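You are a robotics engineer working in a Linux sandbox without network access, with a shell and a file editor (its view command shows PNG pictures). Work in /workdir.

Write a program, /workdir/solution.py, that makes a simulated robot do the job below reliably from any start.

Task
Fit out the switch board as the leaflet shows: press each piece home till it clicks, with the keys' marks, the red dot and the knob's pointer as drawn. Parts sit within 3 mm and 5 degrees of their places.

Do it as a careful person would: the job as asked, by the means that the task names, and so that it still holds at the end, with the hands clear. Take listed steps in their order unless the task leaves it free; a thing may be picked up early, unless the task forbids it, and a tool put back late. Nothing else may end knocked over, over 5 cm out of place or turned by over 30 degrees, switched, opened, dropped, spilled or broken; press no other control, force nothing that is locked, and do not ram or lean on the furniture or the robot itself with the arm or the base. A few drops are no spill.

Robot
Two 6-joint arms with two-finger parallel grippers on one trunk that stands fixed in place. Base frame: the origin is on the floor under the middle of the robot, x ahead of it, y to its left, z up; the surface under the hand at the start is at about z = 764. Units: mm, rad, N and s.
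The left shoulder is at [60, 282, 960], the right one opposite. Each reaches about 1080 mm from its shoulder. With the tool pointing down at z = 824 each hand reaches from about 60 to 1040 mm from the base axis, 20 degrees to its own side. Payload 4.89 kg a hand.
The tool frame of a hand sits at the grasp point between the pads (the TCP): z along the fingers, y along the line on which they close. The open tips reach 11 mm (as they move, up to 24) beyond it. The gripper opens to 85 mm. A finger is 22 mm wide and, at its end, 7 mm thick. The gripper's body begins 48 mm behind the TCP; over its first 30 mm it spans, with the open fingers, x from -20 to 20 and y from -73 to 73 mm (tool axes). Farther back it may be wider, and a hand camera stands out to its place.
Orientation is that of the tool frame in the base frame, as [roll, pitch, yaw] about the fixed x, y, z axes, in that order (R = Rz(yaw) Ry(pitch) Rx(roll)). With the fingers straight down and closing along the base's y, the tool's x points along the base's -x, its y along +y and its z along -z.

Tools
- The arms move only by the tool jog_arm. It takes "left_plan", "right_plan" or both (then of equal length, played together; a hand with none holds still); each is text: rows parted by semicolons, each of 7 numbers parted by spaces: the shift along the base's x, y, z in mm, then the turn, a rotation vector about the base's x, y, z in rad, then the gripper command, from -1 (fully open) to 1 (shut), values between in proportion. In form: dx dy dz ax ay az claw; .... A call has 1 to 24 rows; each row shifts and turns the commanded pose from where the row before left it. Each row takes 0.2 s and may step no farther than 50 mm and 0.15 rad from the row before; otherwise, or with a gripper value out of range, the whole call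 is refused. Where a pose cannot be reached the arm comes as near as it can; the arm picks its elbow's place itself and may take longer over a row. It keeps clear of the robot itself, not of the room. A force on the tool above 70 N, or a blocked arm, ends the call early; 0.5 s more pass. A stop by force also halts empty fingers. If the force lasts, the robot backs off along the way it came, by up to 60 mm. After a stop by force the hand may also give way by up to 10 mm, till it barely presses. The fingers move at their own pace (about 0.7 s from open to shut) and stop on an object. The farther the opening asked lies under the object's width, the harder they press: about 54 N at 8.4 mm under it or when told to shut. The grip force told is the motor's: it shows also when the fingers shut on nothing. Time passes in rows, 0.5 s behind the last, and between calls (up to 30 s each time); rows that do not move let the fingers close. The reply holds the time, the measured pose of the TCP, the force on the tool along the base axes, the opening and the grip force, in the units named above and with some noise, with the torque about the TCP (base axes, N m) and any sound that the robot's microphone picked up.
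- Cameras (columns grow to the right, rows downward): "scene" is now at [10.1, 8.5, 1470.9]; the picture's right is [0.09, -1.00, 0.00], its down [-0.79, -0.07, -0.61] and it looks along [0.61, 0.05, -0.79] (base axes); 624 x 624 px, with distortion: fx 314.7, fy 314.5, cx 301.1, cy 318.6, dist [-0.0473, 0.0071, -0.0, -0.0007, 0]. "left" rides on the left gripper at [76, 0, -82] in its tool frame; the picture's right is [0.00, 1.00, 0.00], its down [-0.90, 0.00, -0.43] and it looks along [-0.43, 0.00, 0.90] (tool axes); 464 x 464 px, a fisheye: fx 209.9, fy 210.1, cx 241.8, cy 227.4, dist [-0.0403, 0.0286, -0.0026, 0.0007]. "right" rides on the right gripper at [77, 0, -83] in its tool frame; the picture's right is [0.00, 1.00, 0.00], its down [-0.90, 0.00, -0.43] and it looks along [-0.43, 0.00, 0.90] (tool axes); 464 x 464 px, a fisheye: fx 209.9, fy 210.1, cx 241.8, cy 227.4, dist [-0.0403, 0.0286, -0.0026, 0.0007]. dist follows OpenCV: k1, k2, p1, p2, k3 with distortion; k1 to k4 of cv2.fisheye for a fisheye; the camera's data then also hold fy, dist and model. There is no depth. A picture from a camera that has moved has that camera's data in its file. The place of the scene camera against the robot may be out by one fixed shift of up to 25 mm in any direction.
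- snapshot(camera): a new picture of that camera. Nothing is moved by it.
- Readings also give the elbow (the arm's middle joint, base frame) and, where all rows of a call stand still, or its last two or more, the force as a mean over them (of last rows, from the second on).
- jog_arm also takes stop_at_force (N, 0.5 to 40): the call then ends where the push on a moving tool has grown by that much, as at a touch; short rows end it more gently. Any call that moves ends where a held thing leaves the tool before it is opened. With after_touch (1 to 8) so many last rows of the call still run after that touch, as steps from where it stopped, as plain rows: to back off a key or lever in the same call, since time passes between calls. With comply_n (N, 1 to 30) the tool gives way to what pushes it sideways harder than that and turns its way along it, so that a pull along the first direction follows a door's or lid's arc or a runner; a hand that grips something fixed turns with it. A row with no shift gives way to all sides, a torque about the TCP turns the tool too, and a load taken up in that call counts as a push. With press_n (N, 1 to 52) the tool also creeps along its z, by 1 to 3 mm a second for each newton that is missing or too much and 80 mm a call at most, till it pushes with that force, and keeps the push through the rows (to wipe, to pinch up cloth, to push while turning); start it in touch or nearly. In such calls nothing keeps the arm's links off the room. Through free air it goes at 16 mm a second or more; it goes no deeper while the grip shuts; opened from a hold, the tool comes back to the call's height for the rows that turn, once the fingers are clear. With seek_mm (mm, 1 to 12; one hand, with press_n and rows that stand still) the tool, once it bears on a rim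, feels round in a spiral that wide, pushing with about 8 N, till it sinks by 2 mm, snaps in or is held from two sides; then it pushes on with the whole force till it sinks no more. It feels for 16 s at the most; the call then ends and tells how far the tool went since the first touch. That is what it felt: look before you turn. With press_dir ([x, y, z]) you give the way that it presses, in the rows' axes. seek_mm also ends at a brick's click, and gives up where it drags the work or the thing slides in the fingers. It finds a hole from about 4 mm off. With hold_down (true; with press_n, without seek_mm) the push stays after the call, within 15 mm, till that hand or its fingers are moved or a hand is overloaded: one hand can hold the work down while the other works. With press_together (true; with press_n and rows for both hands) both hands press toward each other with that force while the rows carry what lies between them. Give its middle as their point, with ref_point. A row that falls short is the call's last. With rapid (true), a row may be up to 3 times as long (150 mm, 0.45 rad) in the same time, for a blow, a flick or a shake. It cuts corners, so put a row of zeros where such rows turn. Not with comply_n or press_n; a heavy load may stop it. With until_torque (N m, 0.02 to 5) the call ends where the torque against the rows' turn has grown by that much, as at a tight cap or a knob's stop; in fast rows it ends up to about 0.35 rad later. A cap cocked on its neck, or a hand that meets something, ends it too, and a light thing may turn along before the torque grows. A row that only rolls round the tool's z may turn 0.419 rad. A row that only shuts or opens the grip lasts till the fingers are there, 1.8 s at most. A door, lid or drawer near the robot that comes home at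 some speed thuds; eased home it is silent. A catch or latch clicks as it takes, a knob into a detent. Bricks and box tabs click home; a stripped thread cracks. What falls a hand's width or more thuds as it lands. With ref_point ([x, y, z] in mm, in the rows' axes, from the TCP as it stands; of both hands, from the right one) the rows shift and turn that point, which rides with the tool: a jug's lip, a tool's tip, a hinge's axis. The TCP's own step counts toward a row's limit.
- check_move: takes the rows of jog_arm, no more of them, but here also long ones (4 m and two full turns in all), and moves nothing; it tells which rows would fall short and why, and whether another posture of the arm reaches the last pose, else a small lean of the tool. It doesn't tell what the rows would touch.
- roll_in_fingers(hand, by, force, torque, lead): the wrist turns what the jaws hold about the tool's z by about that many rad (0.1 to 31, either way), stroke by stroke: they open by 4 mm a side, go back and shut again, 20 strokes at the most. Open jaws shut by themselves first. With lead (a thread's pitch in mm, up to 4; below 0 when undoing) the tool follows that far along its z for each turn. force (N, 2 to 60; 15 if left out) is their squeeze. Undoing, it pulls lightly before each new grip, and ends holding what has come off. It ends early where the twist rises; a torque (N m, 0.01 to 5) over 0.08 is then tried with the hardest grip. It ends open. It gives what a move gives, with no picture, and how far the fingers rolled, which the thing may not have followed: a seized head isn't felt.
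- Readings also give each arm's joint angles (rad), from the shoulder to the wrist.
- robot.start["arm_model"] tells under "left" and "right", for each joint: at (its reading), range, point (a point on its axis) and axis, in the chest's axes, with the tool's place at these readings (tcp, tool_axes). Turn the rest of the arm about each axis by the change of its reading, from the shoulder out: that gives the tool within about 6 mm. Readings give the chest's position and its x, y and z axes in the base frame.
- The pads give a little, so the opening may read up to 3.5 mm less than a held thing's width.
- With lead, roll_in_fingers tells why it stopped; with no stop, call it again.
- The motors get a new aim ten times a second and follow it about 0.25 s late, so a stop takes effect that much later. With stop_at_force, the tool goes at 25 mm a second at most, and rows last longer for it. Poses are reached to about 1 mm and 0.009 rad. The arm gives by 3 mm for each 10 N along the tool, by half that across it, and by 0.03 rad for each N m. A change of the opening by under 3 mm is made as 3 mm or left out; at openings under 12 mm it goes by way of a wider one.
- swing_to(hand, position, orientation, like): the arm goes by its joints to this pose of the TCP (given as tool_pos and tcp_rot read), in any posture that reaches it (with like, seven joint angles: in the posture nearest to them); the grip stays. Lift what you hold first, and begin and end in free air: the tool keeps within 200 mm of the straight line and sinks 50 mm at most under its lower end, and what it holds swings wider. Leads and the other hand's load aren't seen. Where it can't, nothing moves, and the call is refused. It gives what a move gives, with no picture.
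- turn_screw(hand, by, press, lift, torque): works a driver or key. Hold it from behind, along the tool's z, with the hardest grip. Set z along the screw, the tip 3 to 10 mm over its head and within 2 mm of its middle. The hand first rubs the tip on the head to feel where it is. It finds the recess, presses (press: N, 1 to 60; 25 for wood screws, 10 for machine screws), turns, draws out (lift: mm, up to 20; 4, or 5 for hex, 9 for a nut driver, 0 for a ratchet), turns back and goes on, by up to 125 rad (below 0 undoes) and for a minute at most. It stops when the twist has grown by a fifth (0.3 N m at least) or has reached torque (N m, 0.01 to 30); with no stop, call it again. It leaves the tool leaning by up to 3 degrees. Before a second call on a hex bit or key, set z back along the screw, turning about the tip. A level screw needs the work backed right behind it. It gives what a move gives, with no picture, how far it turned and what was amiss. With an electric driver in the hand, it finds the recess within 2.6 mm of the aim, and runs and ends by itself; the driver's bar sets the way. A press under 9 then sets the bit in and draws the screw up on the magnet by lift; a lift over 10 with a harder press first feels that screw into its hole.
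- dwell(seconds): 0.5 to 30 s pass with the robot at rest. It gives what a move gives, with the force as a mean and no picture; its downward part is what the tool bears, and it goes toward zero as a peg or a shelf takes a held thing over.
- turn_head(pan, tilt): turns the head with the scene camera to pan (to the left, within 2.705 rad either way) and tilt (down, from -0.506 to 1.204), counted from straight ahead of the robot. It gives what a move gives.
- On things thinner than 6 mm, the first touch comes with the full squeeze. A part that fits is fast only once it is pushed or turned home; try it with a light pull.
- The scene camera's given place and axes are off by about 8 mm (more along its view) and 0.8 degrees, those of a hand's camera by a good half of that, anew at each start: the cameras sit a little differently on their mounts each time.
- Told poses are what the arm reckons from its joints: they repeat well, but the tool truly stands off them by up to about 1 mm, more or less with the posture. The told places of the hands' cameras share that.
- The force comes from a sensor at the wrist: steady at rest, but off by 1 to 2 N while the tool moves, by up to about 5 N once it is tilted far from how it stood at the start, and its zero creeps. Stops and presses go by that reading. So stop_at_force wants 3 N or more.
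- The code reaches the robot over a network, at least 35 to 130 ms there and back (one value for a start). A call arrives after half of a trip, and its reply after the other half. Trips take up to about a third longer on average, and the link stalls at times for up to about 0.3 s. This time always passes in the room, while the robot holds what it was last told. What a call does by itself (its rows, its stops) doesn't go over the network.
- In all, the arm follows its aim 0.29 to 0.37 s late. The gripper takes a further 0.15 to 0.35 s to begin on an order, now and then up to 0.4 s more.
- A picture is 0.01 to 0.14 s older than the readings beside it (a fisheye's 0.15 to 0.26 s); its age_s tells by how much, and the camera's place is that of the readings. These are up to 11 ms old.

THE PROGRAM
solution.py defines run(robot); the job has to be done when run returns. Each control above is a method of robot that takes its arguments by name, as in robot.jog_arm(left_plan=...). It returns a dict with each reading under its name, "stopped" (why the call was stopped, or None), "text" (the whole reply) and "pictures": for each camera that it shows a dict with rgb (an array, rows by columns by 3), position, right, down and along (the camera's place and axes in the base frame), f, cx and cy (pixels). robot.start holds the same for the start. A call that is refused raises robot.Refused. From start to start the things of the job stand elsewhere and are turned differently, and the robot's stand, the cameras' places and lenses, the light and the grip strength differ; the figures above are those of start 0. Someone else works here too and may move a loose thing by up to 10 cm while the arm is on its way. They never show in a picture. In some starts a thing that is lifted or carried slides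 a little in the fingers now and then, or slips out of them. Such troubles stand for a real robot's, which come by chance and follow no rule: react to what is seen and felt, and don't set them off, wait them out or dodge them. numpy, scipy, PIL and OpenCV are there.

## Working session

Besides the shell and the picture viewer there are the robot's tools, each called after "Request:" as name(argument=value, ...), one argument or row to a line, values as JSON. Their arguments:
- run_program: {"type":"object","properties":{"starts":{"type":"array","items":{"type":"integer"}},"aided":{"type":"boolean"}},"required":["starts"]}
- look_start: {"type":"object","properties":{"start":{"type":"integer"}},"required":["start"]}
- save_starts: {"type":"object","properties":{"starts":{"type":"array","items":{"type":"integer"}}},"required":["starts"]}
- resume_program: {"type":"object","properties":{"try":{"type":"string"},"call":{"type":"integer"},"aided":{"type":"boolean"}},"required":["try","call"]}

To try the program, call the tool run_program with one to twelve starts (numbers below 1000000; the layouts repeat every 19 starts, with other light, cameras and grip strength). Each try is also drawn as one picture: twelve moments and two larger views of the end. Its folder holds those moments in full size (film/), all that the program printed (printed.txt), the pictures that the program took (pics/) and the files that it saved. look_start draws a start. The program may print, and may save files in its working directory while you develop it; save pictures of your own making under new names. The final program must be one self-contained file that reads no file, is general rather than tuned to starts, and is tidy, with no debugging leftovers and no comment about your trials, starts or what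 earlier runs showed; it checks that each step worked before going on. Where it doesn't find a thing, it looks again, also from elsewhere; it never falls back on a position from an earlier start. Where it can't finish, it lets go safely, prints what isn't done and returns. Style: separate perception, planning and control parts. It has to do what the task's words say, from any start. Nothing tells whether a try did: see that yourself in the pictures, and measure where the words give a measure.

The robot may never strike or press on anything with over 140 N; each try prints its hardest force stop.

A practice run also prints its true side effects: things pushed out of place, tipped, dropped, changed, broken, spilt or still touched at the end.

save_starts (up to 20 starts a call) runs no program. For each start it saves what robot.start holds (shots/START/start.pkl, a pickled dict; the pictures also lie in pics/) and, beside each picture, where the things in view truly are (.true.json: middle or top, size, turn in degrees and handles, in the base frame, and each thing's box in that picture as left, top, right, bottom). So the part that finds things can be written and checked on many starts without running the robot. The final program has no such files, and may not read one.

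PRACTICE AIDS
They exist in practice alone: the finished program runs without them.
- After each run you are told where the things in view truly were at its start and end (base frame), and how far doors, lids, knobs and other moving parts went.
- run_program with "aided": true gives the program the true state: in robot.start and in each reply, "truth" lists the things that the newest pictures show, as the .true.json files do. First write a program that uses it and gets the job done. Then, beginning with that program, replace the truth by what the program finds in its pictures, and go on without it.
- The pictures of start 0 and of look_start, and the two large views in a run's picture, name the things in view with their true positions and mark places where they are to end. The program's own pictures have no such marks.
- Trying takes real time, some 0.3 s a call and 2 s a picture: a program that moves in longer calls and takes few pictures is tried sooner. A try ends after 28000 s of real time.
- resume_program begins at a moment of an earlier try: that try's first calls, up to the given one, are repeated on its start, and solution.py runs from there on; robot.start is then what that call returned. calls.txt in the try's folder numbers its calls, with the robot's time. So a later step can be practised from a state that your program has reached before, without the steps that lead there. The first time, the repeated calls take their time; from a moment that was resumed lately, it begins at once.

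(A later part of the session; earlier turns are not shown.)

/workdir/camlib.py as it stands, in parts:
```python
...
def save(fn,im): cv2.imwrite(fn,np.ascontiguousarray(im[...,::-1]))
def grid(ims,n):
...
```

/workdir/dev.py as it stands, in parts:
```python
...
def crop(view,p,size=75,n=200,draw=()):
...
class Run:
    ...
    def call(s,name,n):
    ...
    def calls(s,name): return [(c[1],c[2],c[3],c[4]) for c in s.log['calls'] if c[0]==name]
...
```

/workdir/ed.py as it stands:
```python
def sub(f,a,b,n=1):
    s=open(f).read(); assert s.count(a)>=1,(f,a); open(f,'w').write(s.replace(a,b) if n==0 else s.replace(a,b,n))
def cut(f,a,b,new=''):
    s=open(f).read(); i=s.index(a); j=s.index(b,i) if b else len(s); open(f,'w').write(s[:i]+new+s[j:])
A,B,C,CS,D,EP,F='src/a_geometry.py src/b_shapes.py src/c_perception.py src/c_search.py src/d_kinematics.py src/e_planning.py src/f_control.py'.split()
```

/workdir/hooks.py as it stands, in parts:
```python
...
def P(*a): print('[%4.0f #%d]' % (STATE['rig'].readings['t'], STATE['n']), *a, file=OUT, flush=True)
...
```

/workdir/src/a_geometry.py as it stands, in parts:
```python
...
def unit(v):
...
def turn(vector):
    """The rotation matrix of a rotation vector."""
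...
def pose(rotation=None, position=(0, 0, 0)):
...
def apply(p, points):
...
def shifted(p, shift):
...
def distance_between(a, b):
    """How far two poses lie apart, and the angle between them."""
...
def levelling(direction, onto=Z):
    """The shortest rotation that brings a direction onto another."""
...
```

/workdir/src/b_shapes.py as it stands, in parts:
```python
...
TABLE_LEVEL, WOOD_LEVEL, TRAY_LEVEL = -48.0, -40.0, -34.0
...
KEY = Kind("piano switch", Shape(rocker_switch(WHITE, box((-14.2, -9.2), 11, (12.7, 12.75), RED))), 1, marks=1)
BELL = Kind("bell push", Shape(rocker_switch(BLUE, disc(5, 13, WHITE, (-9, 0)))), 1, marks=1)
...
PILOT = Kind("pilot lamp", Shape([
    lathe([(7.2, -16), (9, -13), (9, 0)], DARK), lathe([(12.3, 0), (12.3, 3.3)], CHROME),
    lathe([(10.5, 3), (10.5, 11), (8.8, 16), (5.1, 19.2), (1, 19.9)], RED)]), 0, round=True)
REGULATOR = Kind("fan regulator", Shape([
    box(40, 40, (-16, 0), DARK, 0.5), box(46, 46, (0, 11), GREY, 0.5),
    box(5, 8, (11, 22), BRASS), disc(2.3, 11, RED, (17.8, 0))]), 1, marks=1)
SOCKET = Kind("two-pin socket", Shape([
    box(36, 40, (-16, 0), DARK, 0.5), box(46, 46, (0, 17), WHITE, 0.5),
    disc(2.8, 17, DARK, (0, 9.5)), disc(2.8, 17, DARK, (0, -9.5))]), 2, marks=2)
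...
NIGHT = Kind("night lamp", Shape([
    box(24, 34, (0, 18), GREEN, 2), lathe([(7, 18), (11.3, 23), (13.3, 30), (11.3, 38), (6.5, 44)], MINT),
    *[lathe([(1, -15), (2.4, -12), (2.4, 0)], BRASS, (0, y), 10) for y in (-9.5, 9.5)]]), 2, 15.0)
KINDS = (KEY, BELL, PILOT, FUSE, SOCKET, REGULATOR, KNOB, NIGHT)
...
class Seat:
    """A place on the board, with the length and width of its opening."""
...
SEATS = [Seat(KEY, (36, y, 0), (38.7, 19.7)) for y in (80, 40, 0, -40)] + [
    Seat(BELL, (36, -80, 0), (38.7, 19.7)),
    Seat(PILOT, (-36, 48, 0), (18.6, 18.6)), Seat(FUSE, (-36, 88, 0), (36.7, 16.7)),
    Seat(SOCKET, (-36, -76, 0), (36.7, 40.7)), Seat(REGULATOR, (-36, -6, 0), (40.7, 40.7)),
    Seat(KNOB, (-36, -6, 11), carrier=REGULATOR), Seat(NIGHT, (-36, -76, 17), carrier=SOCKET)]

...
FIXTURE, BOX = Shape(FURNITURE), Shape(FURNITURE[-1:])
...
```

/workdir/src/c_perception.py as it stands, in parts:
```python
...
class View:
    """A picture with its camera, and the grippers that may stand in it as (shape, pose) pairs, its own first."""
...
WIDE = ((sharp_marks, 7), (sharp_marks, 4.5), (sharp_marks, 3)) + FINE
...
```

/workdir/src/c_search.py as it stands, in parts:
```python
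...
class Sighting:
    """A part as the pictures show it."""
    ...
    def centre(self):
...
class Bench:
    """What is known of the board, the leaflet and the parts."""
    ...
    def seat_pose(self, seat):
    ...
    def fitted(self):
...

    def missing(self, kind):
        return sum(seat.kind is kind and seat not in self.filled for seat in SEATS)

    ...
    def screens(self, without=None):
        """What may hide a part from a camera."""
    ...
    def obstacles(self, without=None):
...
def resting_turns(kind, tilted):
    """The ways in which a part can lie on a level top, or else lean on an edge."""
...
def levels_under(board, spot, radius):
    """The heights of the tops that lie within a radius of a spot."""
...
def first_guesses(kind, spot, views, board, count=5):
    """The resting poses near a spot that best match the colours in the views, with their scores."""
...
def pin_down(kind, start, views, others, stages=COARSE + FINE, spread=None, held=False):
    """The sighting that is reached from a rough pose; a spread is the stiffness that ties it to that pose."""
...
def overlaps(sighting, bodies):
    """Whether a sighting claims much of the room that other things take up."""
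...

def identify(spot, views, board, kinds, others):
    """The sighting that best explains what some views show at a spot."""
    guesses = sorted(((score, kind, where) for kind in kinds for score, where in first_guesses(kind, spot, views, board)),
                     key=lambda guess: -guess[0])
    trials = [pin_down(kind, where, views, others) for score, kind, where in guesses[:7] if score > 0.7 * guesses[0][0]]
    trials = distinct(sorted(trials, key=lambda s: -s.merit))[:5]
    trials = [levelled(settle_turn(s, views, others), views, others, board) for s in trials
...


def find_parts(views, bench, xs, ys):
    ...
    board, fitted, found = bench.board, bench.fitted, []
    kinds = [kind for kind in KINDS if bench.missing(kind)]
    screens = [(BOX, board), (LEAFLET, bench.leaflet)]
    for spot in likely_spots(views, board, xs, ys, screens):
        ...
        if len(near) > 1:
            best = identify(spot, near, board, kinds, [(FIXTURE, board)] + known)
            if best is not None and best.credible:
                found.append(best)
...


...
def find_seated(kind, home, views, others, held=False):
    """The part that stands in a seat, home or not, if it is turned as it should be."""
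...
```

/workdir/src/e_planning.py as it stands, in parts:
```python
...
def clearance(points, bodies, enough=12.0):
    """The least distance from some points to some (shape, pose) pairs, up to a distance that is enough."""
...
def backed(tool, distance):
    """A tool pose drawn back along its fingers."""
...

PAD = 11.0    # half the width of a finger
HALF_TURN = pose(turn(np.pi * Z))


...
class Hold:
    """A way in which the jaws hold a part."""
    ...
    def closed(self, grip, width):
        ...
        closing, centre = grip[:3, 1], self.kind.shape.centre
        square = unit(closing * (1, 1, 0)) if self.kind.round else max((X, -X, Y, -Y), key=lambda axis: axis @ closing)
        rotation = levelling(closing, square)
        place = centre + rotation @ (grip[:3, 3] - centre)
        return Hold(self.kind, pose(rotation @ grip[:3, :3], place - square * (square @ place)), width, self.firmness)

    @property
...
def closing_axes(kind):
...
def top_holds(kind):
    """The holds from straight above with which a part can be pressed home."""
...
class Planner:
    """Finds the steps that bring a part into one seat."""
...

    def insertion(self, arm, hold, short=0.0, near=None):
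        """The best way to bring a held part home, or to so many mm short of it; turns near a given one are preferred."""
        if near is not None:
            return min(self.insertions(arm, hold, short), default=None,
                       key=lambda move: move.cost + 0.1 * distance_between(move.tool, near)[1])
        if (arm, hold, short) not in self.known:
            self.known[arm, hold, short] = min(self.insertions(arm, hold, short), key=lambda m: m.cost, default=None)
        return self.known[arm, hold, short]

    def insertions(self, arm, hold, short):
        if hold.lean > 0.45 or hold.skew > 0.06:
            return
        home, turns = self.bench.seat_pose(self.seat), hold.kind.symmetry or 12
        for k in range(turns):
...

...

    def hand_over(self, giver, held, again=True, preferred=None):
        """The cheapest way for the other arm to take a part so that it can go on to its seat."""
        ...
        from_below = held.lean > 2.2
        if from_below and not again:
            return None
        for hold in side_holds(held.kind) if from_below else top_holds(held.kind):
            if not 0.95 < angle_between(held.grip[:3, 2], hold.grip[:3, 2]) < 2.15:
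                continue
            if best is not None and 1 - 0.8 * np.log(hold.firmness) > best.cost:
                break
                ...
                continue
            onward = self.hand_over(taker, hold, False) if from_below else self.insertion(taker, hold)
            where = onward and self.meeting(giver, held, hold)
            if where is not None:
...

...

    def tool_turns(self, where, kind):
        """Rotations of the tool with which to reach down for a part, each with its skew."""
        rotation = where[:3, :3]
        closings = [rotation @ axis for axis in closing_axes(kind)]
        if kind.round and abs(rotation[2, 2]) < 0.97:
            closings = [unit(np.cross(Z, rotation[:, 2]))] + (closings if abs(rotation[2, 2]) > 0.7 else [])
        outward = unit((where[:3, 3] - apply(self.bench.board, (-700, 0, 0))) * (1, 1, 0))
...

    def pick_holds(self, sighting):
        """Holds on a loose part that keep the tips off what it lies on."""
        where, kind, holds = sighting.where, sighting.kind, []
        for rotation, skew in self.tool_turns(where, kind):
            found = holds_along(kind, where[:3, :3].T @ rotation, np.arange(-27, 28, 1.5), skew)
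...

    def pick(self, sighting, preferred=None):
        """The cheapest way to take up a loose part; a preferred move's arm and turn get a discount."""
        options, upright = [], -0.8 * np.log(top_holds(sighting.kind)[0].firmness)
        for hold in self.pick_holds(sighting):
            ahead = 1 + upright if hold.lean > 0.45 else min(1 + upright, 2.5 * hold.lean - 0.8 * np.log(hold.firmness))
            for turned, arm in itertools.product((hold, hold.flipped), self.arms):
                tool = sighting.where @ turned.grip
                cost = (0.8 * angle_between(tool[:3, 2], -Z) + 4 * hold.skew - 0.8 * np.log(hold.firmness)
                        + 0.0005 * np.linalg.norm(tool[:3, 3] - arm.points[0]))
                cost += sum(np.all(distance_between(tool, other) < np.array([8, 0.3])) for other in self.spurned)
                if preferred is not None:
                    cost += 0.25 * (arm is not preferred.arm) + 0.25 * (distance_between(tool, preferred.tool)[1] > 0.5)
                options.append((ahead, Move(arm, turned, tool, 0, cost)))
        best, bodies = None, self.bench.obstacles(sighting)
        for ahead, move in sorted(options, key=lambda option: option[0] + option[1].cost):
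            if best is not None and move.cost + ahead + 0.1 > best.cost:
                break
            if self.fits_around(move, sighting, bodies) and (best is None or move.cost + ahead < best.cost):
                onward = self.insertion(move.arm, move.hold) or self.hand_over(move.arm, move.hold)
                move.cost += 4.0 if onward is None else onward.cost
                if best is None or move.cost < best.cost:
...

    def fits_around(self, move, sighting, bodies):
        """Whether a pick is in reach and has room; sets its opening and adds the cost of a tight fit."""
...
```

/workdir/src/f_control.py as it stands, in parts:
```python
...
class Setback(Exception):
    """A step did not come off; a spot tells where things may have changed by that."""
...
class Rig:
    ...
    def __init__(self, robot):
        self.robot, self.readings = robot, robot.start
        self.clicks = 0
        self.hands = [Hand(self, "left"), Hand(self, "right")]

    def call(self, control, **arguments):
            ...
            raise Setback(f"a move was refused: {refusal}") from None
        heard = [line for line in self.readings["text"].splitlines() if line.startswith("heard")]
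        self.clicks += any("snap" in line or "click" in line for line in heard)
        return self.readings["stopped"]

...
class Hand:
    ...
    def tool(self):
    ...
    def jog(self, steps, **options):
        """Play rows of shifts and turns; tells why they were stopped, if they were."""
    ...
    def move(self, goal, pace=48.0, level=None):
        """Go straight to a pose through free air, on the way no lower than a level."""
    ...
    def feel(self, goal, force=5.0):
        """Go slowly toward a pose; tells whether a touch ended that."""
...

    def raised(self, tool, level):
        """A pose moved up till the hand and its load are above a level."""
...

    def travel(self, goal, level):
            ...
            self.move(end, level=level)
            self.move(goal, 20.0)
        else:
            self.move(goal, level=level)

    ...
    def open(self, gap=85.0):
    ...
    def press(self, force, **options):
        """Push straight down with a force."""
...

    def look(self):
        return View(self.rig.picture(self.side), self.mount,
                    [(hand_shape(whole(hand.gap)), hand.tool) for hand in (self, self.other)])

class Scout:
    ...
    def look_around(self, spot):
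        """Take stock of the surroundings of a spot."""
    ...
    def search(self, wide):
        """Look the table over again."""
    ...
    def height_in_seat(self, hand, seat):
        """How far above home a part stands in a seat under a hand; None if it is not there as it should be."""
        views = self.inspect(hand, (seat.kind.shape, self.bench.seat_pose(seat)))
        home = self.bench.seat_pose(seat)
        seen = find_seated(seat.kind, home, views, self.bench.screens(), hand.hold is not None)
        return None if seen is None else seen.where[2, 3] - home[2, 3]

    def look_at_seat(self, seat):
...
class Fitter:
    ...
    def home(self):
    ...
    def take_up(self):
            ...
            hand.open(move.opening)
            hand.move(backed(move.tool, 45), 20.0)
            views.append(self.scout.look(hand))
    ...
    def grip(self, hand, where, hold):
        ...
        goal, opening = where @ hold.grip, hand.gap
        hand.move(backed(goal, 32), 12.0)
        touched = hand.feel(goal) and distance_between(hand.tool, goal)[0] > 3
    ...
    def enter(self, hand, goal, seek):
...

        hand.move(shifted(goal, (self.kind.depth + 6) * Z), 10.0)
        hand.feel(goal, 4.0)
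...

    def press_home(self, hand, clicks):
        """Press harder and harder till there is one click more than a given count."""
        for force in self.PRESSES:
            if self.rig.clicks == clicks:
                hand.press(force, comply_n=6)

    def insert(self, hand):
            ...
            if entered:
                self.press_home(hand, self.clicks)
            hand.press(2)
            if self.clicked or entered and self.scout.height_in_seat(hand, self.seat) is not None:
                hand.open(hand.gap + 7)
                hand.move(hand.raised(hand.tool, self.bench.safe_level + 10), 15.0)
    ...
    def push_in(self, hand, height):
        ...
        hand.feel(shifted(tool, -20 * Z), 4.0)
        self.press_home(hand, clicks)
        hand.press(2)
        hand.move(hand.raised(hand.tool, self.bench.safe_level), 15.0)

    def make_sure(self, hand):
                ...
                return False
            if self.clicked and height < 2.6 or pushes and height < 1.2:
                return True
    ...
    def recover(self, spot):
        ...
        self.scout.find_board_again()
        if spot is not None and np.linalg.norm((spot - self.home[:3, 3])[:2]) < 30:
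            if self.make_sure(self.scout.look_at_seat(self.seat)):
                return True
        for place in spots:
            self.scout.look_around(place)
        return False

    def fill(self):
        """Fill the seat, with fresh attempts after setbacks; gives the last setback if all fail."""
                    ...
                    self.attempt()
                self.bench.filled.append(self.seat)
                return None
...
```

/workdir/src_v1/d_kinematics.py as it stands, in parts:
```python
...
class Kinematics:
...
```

```bash
cd /workdir && grep -B12 -A22 "SETBACK" runs/013_start46/trace.txt | grep -v "track_board\|lookout" | cut -c1-200; echo; grep -B7 -A5 "SETBACK" runs/013_start47/trace.txt | cut -c1-200; grep -h '!!!' runs/013_start*/trace.txt | cut -c1-200
```

```text
[ 307 #168] find_seated piano switch [778.5 -79.9 813.2] tilt0 yaw-0 m1111 f1.23 s0.64 l0.16 k0.25 ERR[-0.5  0.1  0.2] t0 y-0 off [ 0.1 -0.   0.3] (0.1s)
[ 307 #168] fill ======== piano switch None (5.1s)
[ 307 #168] ATTEMPT piano switch
[ 307 #168] pick piano switch [ 876.  -167.3  784.5] R cost4.44 w44/58 firm1.00 skew0.00 lean1.57 toollean0.00 at[ 872.6 -170.2  796.4] (1.8s)
[ 322 #175] find_parts :
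        piano switch [ 876.  -167.7  784. ] tilt90 yaw130 m2131 f1.65 s0.67 l0.00 k0.22 ERR[-1.   0.3  0. ] t-0 y0 (0.5s)
[ 322 #175] pick piano switch [ 876.  -167.7  784. ] R cost4.47 w44/58 firm0.96 skew0.00 lean1.57 toollean0.00 at[ 872.6 -170.6  797.3] (1.7s)
[ 328 #179] refine [0.2 0.  0. ] [-0.   0.   0.1] ERR[-0.8  0.4  0. ] t-0 y0 (0.1s)
[ 334 #181] feel right touch=False off [ 0.5  0.2 -0.2] F[ 0.  -0.1 -0.4] (0.0s)
[ 336 #182] shut right gap 44.1 F[-0.2 -0.3 -0.6] (0.0s)
[ 340 #184] SETBACK the other hand cannot take it None
[ 348 #187] feel right touch=True off [-0.4 -0.2 40. ] F[ 0.2  0.2 -0.3] (0.0s)
[ 353 #190] lay_down at [ 462.2 -138.9  775.7] (0.1s)
[ 376 #204] find_parts :
        china fuse [535.2 -69.5 775. ] tilt90 yaw165 m1981 f1.77 s0.61 l0.02 k0.20 ERR[-0.8 -0.5  0. ] t-0 y0
        piano switch [ 464.1 -138.5  775.9] tilt79 yaw90 m1744 f1.79 s0.67 l0.14 k0.01 ERR[ 0.1  0.5 -0.1] t-1 y0
        fan knob [ 611.7 -247.3  781. ] tilt0 yaw-178 m787 f0.98 s0.74 l0.00 k0.37 ERR[-0.3 -0.3 -0. ] t0 y1
        pilot lamp [ 615.1 -134.5  784.3] tilt90 yaw-18 m584 f1.08 s0.57 l0.02 k0.00 ERR[ 0.1 -0.5 -0.7] t-0 y0 (4.0s)
[ 376 #204] ATTEMPT piano switch
[ 376 #204] pick piano switch [ 464.1 -138.5  775.9] L cost2.10 w38/52 firm0.73 skew0.00 lean1.38 toollean0.02 at[ 480.6 -138.1  790.1] (1.1s)
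[ 392 #210] find_parts :
        china fuse [535.3 -69.3 775. ] tilt90 yaw-15 m1853 f1.62 s0.74 l0.01 k0.00 ERR[-0.7 -0.3  0. ] t-0 y0
        piano switch [ 464.1 -137.8  775.9] tilt81 yaw91 m1713 f1.87 s0.66 l0.11 k0.00 ERR[ 0.1  1.2 -0.1] t1 y0 (1.4s)
[ 392 #210] pick piano switch [ 464.1 -137.8  775.9] L cost2.08 w38/52 firm0.75 skew0.00 lean1.41 toollean0.02 at[ 480.6 -137.3  789.8] (0.4s)
[ 399 #214] refine [ 0.1 -0.3  0.4] [ 1.6  0.3 -0.2] ERR[0.2 0.9 0.3] t1 y0 (0.1s)
[ 405 #216] feel left touch=False off [-0.5 -0.5  0. ] F[0.1 0.1 0.5] (0.0s)
[ 406 #217] shut left gap 38.1 F[ 0.6 -0.2  0.3] (0.0s)
[ 421 #225] find_held piano switch [502.4 -32.1 861.9] tilt38 yaw180 m1027 f0.86 s0.57 l0.00 k0.39 ERR[-0.6 -0.1 -0.1] t-2 y0 slid [-0.3 -0.3  0.4] [-0.1 -3.   0.4] (0.2s)
[ 428 #227] feel right touch=False off [0.4 0.7 0.7] F[-0.5 -1.2 -0.3] (0.0s)
[ 430 #228] shut right gap 44.1 F[-0.1 -1.2  0.2] (0.0s)
[ 433 #230] hand_over to right (0.8s)

[ 633 #345] ATTEMPT fan regulator
[ 633 #345] pick fan regulator [ 566.3 -100.4  790.8] R cost1.06 w46/60 firm0.64 skew0.00 lean0.00 toollean0.00 at[ 566.3 -100.4  811.8] (2.0s)
[ 644 #350] find_parts :
        fan regulator [ 566.8 -100.2  791.3] tilt0 yaw168 m3913 f1.69 s0.71 l0.00 k0.25 ERR[-0.2 -0.2  0.3] t0 y-1
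        night lamp [496. -83. 785.] tilt88 yaw160 m1036 f1.17 s0.51 l0.01 k0.00 ERR[ 0. -0.  1.] t0 y0 (0.9s)
[ 644 #350] pick fan regulator [ 566.8 -100.2  791.3] R cost1.06 w46/60 firm0.64 skew0.00 lean0.00 toollean0.00 at[ 566.8 -100.2  812.3] (1.5s)
[ 652 #354] still_there False (0.0s)
[ 652 #354] SETBACK it has moved [ 566.8 -100.2  791.3]
[ 662 #359] track_board [ 0.4  0.6 -0.1] 0.23 s0.95 n224 (0.0s)
[ 677 #369] find_parts :
        fan regulator [ 528.7 -163.9  791.2] tilt0 yaw167 m3339 f1.59 s0.63 l0.00 k0.24 ERR[-0.3  0.1  0.2] t0 y0
        night lamp [495.4 -82.9 783.6] tilt91 yaw-10 m1448 f1.58 s0.53 l0.01 k0.00 ERR[-0.6  0.1 -0.4] t3 y0 (1.1s)
[ 677 #369] ATTEMPT fan regulator
        pilot lamp [502.1 241.1 785.9] tilt109 yaw8 m566 f1.24 s0.46 l0.00 k0.00 ERR[-0.9  0.1  0.9] t7 y0 !!! (0.8s)
[ 466 #245] refine [ 0.1  0.4 -0.5] [ 8.4 -1.3  3.7] ERR[-0.9  0.5  0.5] t6 y0 !!! (0.0s)
[ 472 #250] refine [ 0.2 -0.2  0.9] [-0.2 -2.8  0.3] ERR[-0.7  0.3  1.3] t9 y0 !!! (0.0s)
        china fuse [723.1 156.9 802. ] tilt42 yaw177 m749 f1.70 s0.67 l0.11 k0.00 ERR[ 0.1  1.9 12. ] t42 y-3 !!! (1.1s)
        pilot lamp [428.6 219.3 759.9] tilt26 yaw-48 m202 f0.74 s0.46 l0.12 k0.00 ERR[-64.4  27.3 -25.1] t-64 y0 !!! (0.8s)
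        bell push [507.8 186.7 776.9] tilt90 yaw-95 m1405 f1.42 s0.61 l0.02 k0.00 ERR[-1.2 -0.3  0.9] t10 y0 !!!
[ 931 #462] find_held fan knob [658.  -37.8 859.7] tilt2 yaw0 m85 f0.25 s0.44 l0.00 k0.17 ERR[ 0.  -1.8  1.7] t-6 y-1 !!! slid [-1.3 -0.5  2. ] [-1.1 -1.4  0.2] (0.2s)
        night lamp [495.9 -82.2 783.2] tilt81 yaw-141 m1133 f1.45 s0.59 l0.01 k0.00 ERR[-0.1  0.8 -0.8] t-7 y0 !!! (0.6s)
```

```bash
cd /workdir && python3 - <<'E'
import re,glob,collections,numpy as np
D=collections.defaultdict(list); H=collections.defaultdict(list)
for f in glob.glob('runs/01[23]_*/trace.txt'):
    for l in open(f):
        m=re.search(r'find_seated ([a-z\- ]+) \[.* s(\S+) l.*ERR\[(.*?)\].*off \[(.*?)\]',l)
        if m: D[m[1]].append([float(m[2]),float(m[3].split()[2]),float(m[4].split()[2])])
        m=re.search(r'find_held ([a-z\- ]+) \[.* s(\S+) l.*ERR\[(.*?)\]',l)
        if m: H[m[1]].append([float(m[2])]+list(map(float,m[3].split())))
for k,v in D.items():
    v=np.array(v); print(k,len(v),'off',np.sort(v[:,2]),'supp',v[:,0].min(),'errz %.1f'%v[:,1].mean())
for k,v in H.items():
    v=np.array(v); print(k,len(v),'supp min %.2f'%v[:,0].min(),v[:,1:].mean(0).round(1),v[:,1:].std(0).round(1))
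E
grep -h "stopped" runs/013_start41/calls.txt | head -3; head -5 runs/013_start41/calls.txt | cut -c1-200; grep -h "heard" runs/01*/trace.txt | sed 's/.*call //' | sort | uniq -c | cut -c1-150
```

```text
piano switch 44 off [-0.2  0.   0.   0.  -0.   0.   0.1  0.1  0.2  0.2  0.2  0.2  0.2  0.2
  0.2  0.3  0.3  0.3  0.3  0.3  0.3  0.3  0.3  0.3  0.3  0.4  0.4  0.4
  0.4  0.4  0.4  0.4  0.5  0.5  0.5  0.5  0.5  0.6  0.6  0.6  0.6  0.6
  0.7  0.8] supp 0.44 errz 0.8
bell push 11 off [-0.1 -0.1  0.2  0.2  0.3  0.4  0.5  0.5  0.5  0.6  0.6] supp 0.5 errz 0.7
pilot lamp 11 off [0.3 0.5 0.5 0.6 0.7 0.7 0.8 0.8 0.9 0.9 1. ] supp 0.56 errz 1.2
china fuse 14 off [0.1 0.3 0.4 0.5 0.6 0.7 0.7 0.7 0.9 0.9 1.3 1.6 1.8 2.1] supp 0.43 errz 0.8
two-pin socket 10 off [0.2 0.2 0.3 0.3 0.4 0.4 0.4 0.5 0.6 0.8] supp 0.6 errz 0.5
fan regulator 10 off [-0.3 -0.2 -0.2 -0.1 -0.   0.1  0.1  0.1  0.3  0.4] supp 0.44 errz 0.6
fan knob 10 off [-0.2  0.1  0.3  0.4  0.5  0.5  0.5  0.6  0.6  1.9] supp 0.55 errz 0.8
night lamp 11 off [0.7 0.8 1.  1.  1.4 1.4 1.7 1.9 1.9 2.7 2.7] supp 0.44 errz 1.1
piano switch 75 supp min 0.39 [-0.3  0.   0.5] [0.6 0.5 0.8]
bell push 14 supp min 0.51 [-0.2 -0.2  0.4] [0.7 0.6 0.6]
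pilot lamp 20 supp min 0.57 [-0.2 -0.1  0.7] [0.6 0.9 0.5]
china fuse 20 supp min 0.48 [-0.3 -0.2  0.8] [0.6 0.5 0.7]
two-pin socket 10 supp min 0.65 [-0.3 -0.2  0.8] [0.6 0.4 0.3]
fan regulator 11 supp min 0.50 [-0.3 -0.1  0.9] [0.6 0.5 0.8]
fan knob 12 supp min 0.44 [-0.1 -0.   0.5] [0.8 0.7 0.7]
night lamp 18 supp min 0.46 [-0.1 -0.1  0.6] [0.7 0.7 0.6]
1 2.5 s jog_arm
2 4.8 s jog_arm
3 4.9 s snapshot
4 6.3 s jog_arm
5 10.1 s jog_arm
      1 ['heard: pop'] None (0.0s)
    127 ['heard: snap'] None (0.0s)
      1 ['heard: snap'] stopped in row 3 (left hand): the held thing left the tool; the commanded pose is now the measured one (0.0s)
      1 ['heard: snap'] stopped in row 5 (right hand): it sank and bears again, or is held from two sides; the commanded pose is now the measured one 
```

```bash
cd /workdir && python3 - <<'E'
import re,glob,collections,numpy as np
rows=[]
for f in sorted(glob.glob('runs/01[23]_*/trace.txt')):
    cur=None
    for l in open(f):
        m=re.search(r'ATTEMPT (.*)',l)
        if m: kind=m[1]
        m=re.search(r'line_up home \[.*\] lean (\S+)',l)
        if m: cur=[f[5:16],kind,float(m[1]),None,[]]; rows.append(cur); continue
        if cur is None: continue
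        m=re.search(r'feel \w+ touch=(\w+) off \[(.*?)\]',l)
        if m and cur[3] is None: cur[3]=float(m[2].split()[2])
        m=re.search(r'press (\d+) (\{.*?\}) .* F\[(.*?)\]',l)
        if m: cur[4].append(m[1]+('c' if "n': 3" in m[2] else 's' if 'seek' in m[2] else '')+('(%s)'%m[3].split()[2] if m[1]=='2' else ''))
        if 'snap' in l: cur[4].append('*')
        if 'fill ==' in l: cur=None
for r in rows:
    if r[2]>8 or len(r[4])>6 or '*' not in r[4]: print(r)
print(len(rows), collections.Counter(r[1] for r in rows if r[3]>5))
print(collections.Counter(r[1] for r in rows))
E
```

```text
['012_start38', 'piano switch', 13.6, 14.3, ['*', '24c', '2(2.4)']]
['012_start38', 'china fuse', 1.4, 2.5, ['*', '24', '2(0.3)', '24', '33', '42', '52', '2(2.7)']]
['012_start45', 'china fuse', 2.0, 12.7, ['24c', '*', '24', '2(1.5)', '24', '33', '42', '52', '2(2.7)']]
['012_start49', 'china fuse', 0.5, 13.6, ['*', '24c', '2(0.4)', '24', '33', '42', '52', '2(3.2)']]
['013_start42', 'fan knob', 24.3, 9.0, ['24c', '2(1.9)']]
['013_start42', 'fan knob', 22.9, 8.7, ['24c', '2(1.1)']]
['013_start42', 'fan knob', 24.3, 8.6, ['24c', '2(1.1)', '24s', '24', '33', '*', '42', '2(3.1)']]
['013_start42', 'night lamp', 3.1, 9.7, ['24c', '24', '33', '42', '52', '2(2.8)', '*', '24', '33', '42', '52', '2(3.1)']]
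['013_start44', 'fan knob', 2.0, 10.7, ['24c', '24', '33', '42', '*', '52', '2(3.)']]
118 Counter({'night lamp': 9, 'fan knob': 7, 'piano switch': 6, 'china fuse': 3, 'fan regulator': 2, 'bell push': 2, 'pilot lamp': 1})
Counter({'piano switch': 44, 'fan knob': 12, 'bell push': 11, 'pilot lamp': 11, 'china fuse': 11, 'two-pin socket': 10, 'fan regulator': 10, 'night lamp': 9})
```

```bash
cd /workdir && cat > t_a.py <<'E'
from dev import *
ims=[]
for name,kn in (('013_start39','night lamp'),('013_start41','night lamp'),('013_start47','night lamp'),('013_start43','night lamp'),('013_start39','pilot lamp'),('013_start41','pilot lamp')):
    R=Run(name)
    n=[c[0] for c in R.calls('find_seated') if c[1][0][1]==kn][-1]
    (k,home,views,others,held),r=R.call('find_seated',n)
    print(name,r.where[2,3]-home[2,3])
    for v in views:
        c=home[:3,3]+(20 if k is NIGHT else 8)*Z
        ims+=[crop(v,c,70 if k is NIGHT else 45,330,[(k.shape,home)])]
save('/tmp/a.png',grid(ims,4))
E
python3 t_a.py
```

```text
013_start39 0.8126796384177624
013_start41 1.434287822840929
013_start47 1.9010836813165497
013_start43 1.6702296685763258
013_start39 0.6898182824693322
013_start41 0.6172109740573433
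```

View /tmp/a.png

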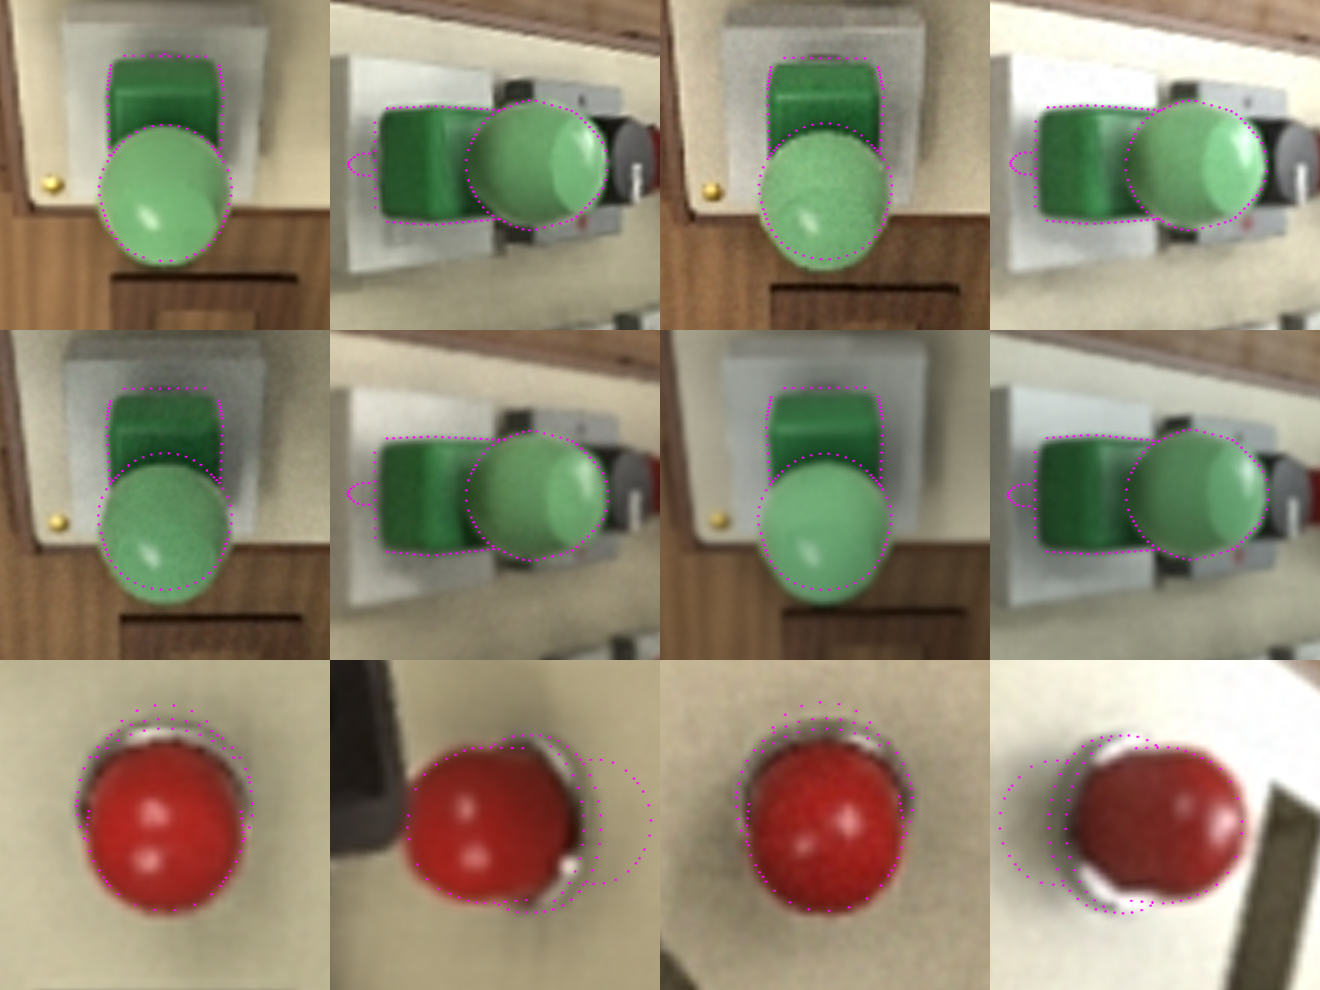

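```bash
cd /workdir && cat > /tmp/e.py <<'E'
import sys; sys.path.insert(0,'/workdir')
from ed import *
sub(B,"Seat(NIGHT, (-36, -76, 17), carrier=SOCKET)","Seat(NIGHT, (-36, -76, 17.8), carrier=SOCKET)")
# --- search
sub(CS,'''    def missing(self, kind):''','''    def note_filled(self, seat):
        self.filled.append(seat)
        self.loose = [s for s in self.loose if not overlaps(s, [self.fitted[-1].body])]

    def missing(self, kind):''')
sub(CS,'''def identify(spot, views, board, kinds, others):
    """The sighting that best explains what some views show at a spot."""
    guesses = sorted(((score, kind, where) for kind in kinds for score, where in first_guesses(kind, spot, views, board)),
                     key=lambda guess: -guess[0])
    trials = [pin_down(kind, where, views, others) for score, kind, where in guesses[:7] if score > 0.7 * guesses[0][0]]
''','''def identify(spot, views, bench, others):
    """The sighting that best explains what some views show at a spot."""
    board = bench.board
    guesses = sorted(((score, kind, where) for kind in KINDS if bench.missing(kind)
                      for score, where in first_guesses(kind, spot, views, board)), key=lambda guess: -guess[0])
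    trials = [pin_down(kind, where, views, others) for score, kind, where in guesses[:7] if score > 0.7 * guesses[0][0]]
    trials += [pin_down(s.kind, s.where, views, others, WIDE[2:]) for s in bench.loose
               if np.linalg.norm((s.centre - spot)[:2]) < 25]
''')
sub(CS,'''    kinds = [kind for kind in KINDS if bench.missing(kind)]
    screens''','''    screens''')
sub(CS,'''            best = identify(spot, near, board, kinds, [(FIXTURE, board)] + known)
            if best is not None and best.credible:''','''            best = identify(spot, near, bench, [(FIXTURE, board)] + known)
            if best is not None and best.credible and best.centre[2] > board[2, 3] + TABLE_LEVEL + 5:''')
# --- planning
sub(EP,'''PAD = 11.0    # half the width of a finger
''','''PAD = 11.0          # half the width of a finger
MOST_LEAN = 0.33    # of the tool against a part that it presses home
''')
sub(EP,'''        square = unit(closing * (1, 1, 0)) if self.kind.round else max((X, -X, Y, -Y), key=lambda axis: axis @ closing)
        rotation = levelling(closing, square)
        place = centre + rotation @ (grip[:3, 3] - centre)
        return Hold(self.kind, pose(rotation @ grip[:3, :3], place - square * (square @ place)), width, self.firmness)
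''','''        square = max((X, -X, Y, -Y, Z, -Z), key=lambda axis: axis @ closing)
        if self.kind.round and not square[2]:
            square = unit(closing * (1, 1, 0))
        rotation = levelling(closing, square)
        place = centre + rotation @ (grip[:3, 3] - centre)
        place -= square * (square @ (place - self.grip[2, 3] * Z))
        return Hold(self.kind, pose(rotation @ grip[:3, :3], place), width, self.firmness)
''')
sub(EP,"if hold.lean > 0.45 or hold.skew > 0.06:","if hold.lean > MOST_LEAN or hold.skew > 0.06:")
sub(EP,'''    def tool_turns(self, where, kind):
        """Rotations of the tool with which to reach down for a part, each with its skew."""
        rotation = where[:3, :3]
        closings = [rotation @ axis for axis in closing_axes(kind)]
        if kind.round and abs(rotation[2, 2]) < 0.97:
''','''    def tool_turns(self, where, kind, endwise):
        """Rotations of the tool with which to reach down for a part, each with its skew."""
        rotation = where[:3, :3]
        closings = [rotation @ axis for axis in ([Z] if endwise else closing_axes(kind))]
        if kind.round and not endwise and abs(rotation[2, 2]) < 0.97:
''')
sub(EP,'''    def pick_holds(self, sighting):
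        """Holds on a loose part that keep the tips off what it lies on."""
        where, kind, holds = sighting.where, sighting.kind, []
        for rotation, skew in self.tool_turns(where, kind):''','''    def pick_holds(self, sighting, endwise):
        """Holds on a loose part's sides, or on its top and foot, that keep the tips off what it lies on."""
        where, kind, holds = sighting.where, sighting.kind, []
        for rotation, skew in self.tool_turns(where, kind, endwise):''')
sub(EP,'''    def pick(self, sighting, preferred=None):
        """The cheapest way to take up a loose part; a preferred move's arm and turn get a discount."""
        options, upright = [], -0.8 * np.log(top_holds(sighting.kind)[0].firmness)
        for hold in self.pick_holds(sighting):
            ahead = 1 + upright if hold.lean > 0.45 else min(1 + upright, 2.5 * hold.lean - 0.8 * np.log(hold.firmness))
''','''    def pick(self, sighting, preferred=None):
        """The way to take up a loose part: by its sides if there is room for that, else by its top and foot."""
        return (self.cheapest_pick(sighting, self.pick_holds(sighting, False), preferred)
                or self.cheapest_pick(sighting, self.pick_holds(sighting, True), preferred))

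    def cheapest_pick(self, sighting, holds, preferred):
        """The best of some holds, counting the steps that follow; a preferred move's arm and turn get a discount."""
        options, handed_over = [], 1 - 0.8 * np.log(top_holds(sighting.kind)[0].firmness)
        for hold in holds:
            direct = 2.5 * hold.lean - 0.8 * np.log(hold.firmness) if hold.lean < MOST_LEAN else np.inf
            ahead = min(direct, handed_over)
''')
# --- control
sub(F,'''        heard = [line for line in self.readings["text"].splitlines() if line.startswith("heard")]
        self.clicks += any("snap" in line or "click" in line for line in heard)
''','''        heard = " ".join(line for line in self.readings["text"].splitlines() if line.startswith("heard"))
        self.clicks += heard.count("snap") + heard.count("click") - heard.count("pop")
''')
sub(F,'''        self.clicks = 0
        self.hands''','''        self.clicks = 0        # parts heard to click home, less those heard to pop out
        self.hands''')
sub(F,'''    def raised(self, tool, level):''','''    def creep(self, goal):
        """Go to a pose among things, so slowly that a touch does no harm."""
        if self.feel(goal, 8.0):
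            raise Setback(f"something was in the {self.side} hand's way", self.tool[:3, 3])

    def raised(self, tool, level):''')
sub(F,'''            self.move(goal, 20.0)
        else:''','''            self.creep(goal)
        else:''')
sub(F,'''    def look(self):
        return View(''','''    def ease_off(self):
        """End a push in two steps, so as not to pull."""
        self.press(12)
        self.press(2)

    def look(self):
        return View(''')
sub(F,'''        home = self.bench.seat_pose(seat)
        seen = find_seated(seat.kind, home, views, self.bench.screens(), hand.hold is not None)
''','''        home, others = self.bench.seat_pose(seat), [(FIXTURE, self.bench.board)] + [s.body for s in self.bench.fitted]
        seen = find_seated(seat.kind, home, views, others, hand.hold is not None)
''')
sub(F,"hand.move(backed(move.tool, 45), 20.0)","hand.creep(backed(move.tool, 45))")
sub(F,"hand.move(backed(goal, 32), 12.0)","hand.creep(backed(goal, 32))")
sub(F,"hand.move(shifted(goal, (self.kind.depth + 6) * Z), 10.0)","hand.creep(shifted(goal, (self.kind.depth + 6) * Z))")
sub(F,'''    def press_home(self, hand, clicks):
        """Press harder and harder till there is one click more than a given count."""
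        for force in self.PRESSES:
            if self.rig.clicks == clicks:
                hand.press(force, comply_n=6)
''','''    def press_home(self, hand, clicks, give):
        """Press harder and harder till there is one click more than a given count, giving way to the sides."""
        for force in self.PRESSES:
            if self.rig.clicks <= clicks:
                hand.press(force, comply_n=give)
''')
sub(F,'''                self.press_home(hand, self.clicks)
            hand.press(2)
            if self.clicked or entered and self.scout.height_in_seat(hand, self.seat) is not None:
''','''                self.press_home(hand, self.clicks, 6)
            hand.ease_off()
            if self.clicked or entered and self.scout.height_in_seat(hand, self.seat) is not None:
                self.bench.loose.append(Sighting(self.kind, self.home))
''')
sub(F,'''        self.press_home(hand, clicks)
        hand.press(2)
''','''        self.press_home(hand, clicks, 3)
        if self.rig.clicks <= clicks and not self.clicked:
            hand.jog([np.r_[-Z, 0, 0, 0]] * 3)
        hand.ease_off()
''')
sub(F,"if self.clicked and height < 2.6 or pushes and height < 1.2:","if height < 1.3 and (self.clicked or pushes) or height < 2.6 and self.clicked and pushes:")
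sub(F,'''        if spot is not None and np.linalg.norm((spot - self.home[:3, 3])[:2]) < 30:
            if self.make_sure(self.scout.look_at_seat(self.seat)):
                return True
        for place in spots:
            self.scout.look_around(place)
        return False
''','''        for place in spots:
            self.scout.look_around(place)
        at_seat = spot is not None and np.linalg.norm((spot - self.home[:3, 3])[:2]) < 30
        return at_seat and self.make_sure(self.scout.look_at_seat(self.seat))
''')
sub(F,"self.bench.filled.append(self.seat)","self.bench.note_filled(self.seat)")
E
python3 /tmp/e.py; cat t_plan.py
```

```text
from dev import *
for k in KINDS:
    t=time.time(); T=top_holds(k); S=side_holds(k)
    print(k.name,len(T),len(S),round(time.time()-t,2),[(round(h.width,1),round(tip_corners(h)[0,2],1),round(h.firmness,2)) for h in T[:6]], len(k.shape.skin))
print(len(hand_points(40)))
for s in map(int,sys.argv[1:]):
    log=pickle.load(open(f'runs/007_start{s}/log.pkl','rb')); board,F=pickle.load(open(f'found{s}.pkl','rb'))
    arms=[Kinematics(log['start'],x) for x in('left','right')]; B=Bench(board,shifted(board,LEAF[s%19]*Y)); B.loose=[Sighting(KN[k],w) for k,w in F]
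    print('start',s)
    for seat in SEATS:
        c=[x for x in B.loose if x.kind is seat.kind]
        if c:
            x=c[0]; t=time.time(); P=Planner(B,arms,seat); m=P.pick(x); t=time.time()-t
            line=f'  {seat.kind.name:15s} {(x.centre-board[:3,3]).round()} tilt {np.degrees(angle_between(x.where[:3,2],Z)):.0f} t{t:.1f} '
            if m is None: line+='NO PLAN'
            else:
                line+=f"{'LR'[arms.index(m.arm)]} cost {m.cost:.2f} w{m.hold.width:.0f}/{m.opening:.0f} firm {m.hold.firmness:.2f} skew {m.hold.skew:.2f} toollean {angle_between(m.tool[:3,2],-Z):.2f} lean {m.hold.lean:.2f}"
                if not P.insertion(m.arm,m.hold):
                    h=P.hand_over(m.arm,m.hold); line+=' STAGE' if h is None else f' -> w{h.hold.width:.0f} firm {h.hold.firmness:.2f} room {P.room_between(m.hold,h.hold):.1f}'
            if m is not None:
                i=P.insertion(m.arm,m.hold) or (h:=P.hand_over(m.arm,m.hold)) and P.insertion(h.arm,h.hold)
                if i:
                    hover=shifted(i.tool,56*Z); t=time.time(); L=lookout(B,P.other(i.arm),(x.kind.shape,hover@inverse(i.hold.grip)),[hover,i.tool],i.hold.width)
                    line+=f' look {None if L is None else (apply(L,CAMERA_IN_TOOL)-hover[:3,3]).round()} cam{i.tool[:2,0].round(1)} {time.time()-t:.1f}'
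            print(line); B.loose.remove(x)
        B.filled.append(seat)
```

```bash
cd /workdir && cat > t_mc.py <<'E'
from dev import *
import collections
R=Run('013_start44'); arms=R.arms
rng=np.random.default_rng(int(sys.argv[1])); stats=collections.Counter(); fails=[]
for it in range(int(sys.argv[2])):
    board=pose(None,(rng.choice([643,693,743]),rng.choice([-80,-30,20,70,120]),812))
    B=Bench(board,shifted(board,rng.uniform(-50,80)*Y)); k=rng.integers(0,11); seat=SEATS[k]; B.filled=SEATS[:k]; kind=seat.kind
    T=resting_turns(kind,False)
    while True:
        rot=turn(rng.uniform(0,6.3)*Z)@T[rng.integers(len(T))]
        if kind is NIGHT and abs(rot[2,2])>.5 or kind in(PILOT,REGULATOR,KEY,BELL) and rot[2,2]<-.5: continue
        c=apply(board,(rng.uniform(-130,130),rng.uniform(-170,170),0)) if sys.argv[3]=='near' else apply(board,(rng.uniform(-330,185),rng.uniform(-400,400),0))
        lv=levels_under(board,c,1)[-1]
        w=pose(rot,c-rot@kind.shape.centre); w=shifted(w,(lv+.3-apply(w,kind.shape.corners)[:,2].min())*Z)
        if clearance(apply(w,kind.shape.skin),B.obstacles())>0.1: break
    s=Sighting(kind,w); B.loose=[s]; P=Planner(B,arms,seat)
    m=P.cheapest_pick(s,P.pick_holds(s,False),None); tag='side'
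    if m is None: m=P.pick(s); tag='end' if m else 'NONE'
    stats[tag]+=1
    if tag!='side':
        gap=clearance(apply(w,kind.shape.skin),[(BOX,board)],60)
        print(tag,kind.name,k,board[:2,3],(s.centre-board[:3,3]).round(),'z',rot[:,2].round(1),'x',rot[:,0].round(1),'gap %.0f'%gap,'' if m is None else 'firm %.2f w%.0f'%(m.hold.firmness,m.hold.width))
print(stats)
E
(timeout 550 python3 t_mc.py 1 150 near > /tmp/m1.txt &  timeout 550 python3 t_mc.py 2 150 far > /tmp/m2.txt; wait); cat /tmp/m1.txt /tmp/m2.txt
```

```text
end fan knob 9 [743. 120.] [ 22. 115.  13.] z [-1. -0.  0.] x [-0. -0. -1.] gap 0 firm 0.75 w18
end pilot lamp 5 [643. -80.] [ 78. -57.  13.] z [ 0.3 -1.   0. ] x [ 0. -0. -1.] gap 0 firm 0.47 w36
end fan knob 9 [643. -30.] [ 94. -44. -27.] z [-0.1  1.   0. ] x [-1.  -0.1  0. ] gap 3 firm 0.22 w18
end piano switch 0 [643. 120.] [-102.  -10.  -28.] z [ 0.2 -1.   0. ] x [1.  0.2 0. ] gap 1 firm 0.51 w31
Counter({'side': 146, 'end': 4})
```

```bash
cd /workdir && sed -i "s/m=P.cheapest_pick/t0=time.time(); m=P.cheapest_pick/; s/    if tag!='side':/    if tag!='side' or time.time()-t0>12:/; s/print(tag,kind.name/print(it,'%.0fs'%(time.time()-t0),tag,kind.name/" t_mc.py; (timeout 500 python3 -u t_mc.py 3 70 far > /tmp/m1.txt &  timeout 500 python3 -u t_mc.py 2 70 far > /tmp/m2.txt; wait); cat /tmp/m1.txt /tmp/m2.txt
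```

```text
11 221s side two-pin socket 7 [643. -80.] [-265. -163.  -31.] z [-0.  0. -1.] x [-1.   0.2  0. ] gap 60 firm 0.99 w40
37 1s end pilot lamp 5 [693.  20.] [  12. -139.  -27.] z [-1.   0.2  0. ] x [-0.  0. -1.] gap 8 firm 0.57 w36
68 16s side china fuse 6 [643. -30.] [152. 384. -29.] z [-0.  0. -1.] x [-0.8  0.6  0. ] gap 60 firm 0.99 w16
Counter({'side': 69, 'end': 1})
1 22s side china fuse 6 [743. -80.] [ -40. -280.  -15.] z [-0.  0. -1.] x [-0.9  0.4  0. ] gap 60 firm 0.99 w16
16 3s end china fuse 6 [693. -80.] [ 94.  37. -18.] z [0.2 1.  0. ] x [ 0.  0. -1.] gap 5 firm 0.72 w37
28 21s side fan knob 9 [743. -80.] [-107.   78.  -31.] z [ 0.  0. -1.] x [1. 0. 0.] gap 16 firm 0.40 w26
67 21s side fan knob 9 [643.  20.] [  64. -106.    9.] z [ 0. -0. -1.] x [ 0.4 -0.9  0. ] gap 0 firm 0.45 w26
Counter({'side': 69, 'end': 1})
```

```bash
cd /workdir && cat > /tmp/e.py <<'E'
import sys; sys.path.insert(0,'/workdir')
from ed import *
cut(EP,'    def insertion(self, arm, hold, short=0.0, near=None):','    def insertions(','''    def insertion(self, arm, hold, short=0.0, near=None):
        """The best way to bring a held part home, or to so many mm short of it; turns near a given one are preferred."""
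        return min(self.insertions(arm, hold, short), default=None,
                   key=lambda move: move.cost + (0 if near is None else 0.1 * distance_between(move.tool, near)[1]))

    def next_move(self, arm, hold):
        """What follows on a hold: the insertion if that can be done, else a hand-over; None if neither can."""
        if (arm, hold) not in self.known:
            upright = hold.lean < MOST_LEAN
            self.known[arm, hold] = self.insertion(arm, hold) if upright else self.hand_over(arm, hold)
        return self.known[arm, hold]

''')
sub(EP,'''    def hand_over(self, giver, held, again=True, preferred=None):''','''    def hand_over(self, giver, held, preferred=None):''')
sub(EP,'''        if from_below and not again:
            return None
''','')
sub(EP,'''            if best is not None and 1 - 0.8 * np.log(hold.firmness) > best.cost:''','''            if best is not None and 1 + from_below - 0.8 * np.log(hold.firmness) > best.cost:''')
sub(EP,'''            onward = self.hand_over(taker, hold, False) if from_below else self.insertion(taker, hold)
''','''            onward = self.next_move(taker, hold)
''')
sub(EP,'''            ahead = min(direct, handed_over)
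''','''            ahead = min(direct, handed_over + (hold.lean > 2.2))
''')
sub(EP,'''        best, bodies = None, self.bench.obstacles(sighting)
        for ahead, move in sorted(options, key=lambda option: option[0] + option[1].cost):
            if best is not None and move.cost + ahead + 0.1 > best.cost:
                break
            if self.fits_around(move, sighting, bodies) and (best is None or move.cost + ahead < best.cost):
                onward = self.insertion(move.arm, move.hold) or self.hand_over(move.arm, move.hold)
''','''        best, bodies, tried = None, self.bench.obstacles(sighting), 0
        for ahead, move in sorted(options, key=lambda option: option[0] + option[1].cost):
            if best is not None and move.cost + ahead + 0.1 + 0.01 * tried > best.cost:
                break
            if self.fits_around(move, sighting, bodies) and (best is None or move.cost + ahead < best.cost):
                tried += 1 + 5 * (move.hold.lean > 2.2)
                onward = self.next_move(move.arm, move.hold)
''')
sub(EP,'''        """What follows on a hold: the insertion if that can be done, else a hand-over; None if neither can."""''','''        """What follows on a hold: the insertion if it is upright, else a hand-over; None if that cannot be done."""''')
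E
python3 /tmp/e.py; sed -i 's/>12:/>5:/' t_mc.py; (timeout 500 python3 -u t_mc.py 3 70 far > /tmp/m1.txt &  timeout 500 python3 -u t_mc.py 2 140 far > /tmp/m2.txt; wait); cat /tmp/m1.txt /tmp/m2.txt
```

```text
37 1s end pilot lamp 5 [693.  20.] [  12. -139.  -27.] z [-1.   0.2  0. ] x [-0.  0. -1.] gap 8 firm 0.57 w36
Counter({'side': 69, 'end': 1})
16 3s end china fuse 6 [693. -80.] [ 94.  37. -18.] z [0.2 1.  0. ] x [ 0.  0. -1.] gap 5 firm 0.72 w37
78 1s NONE night lamp 10 [743. 120.] [ -58. -152.  -26.] z [-1.  -0.2  0. ] x [-0. -0. -1.] gap 15 
Counter({'side': 138, 'end': 1, 'NONE': 1})
```

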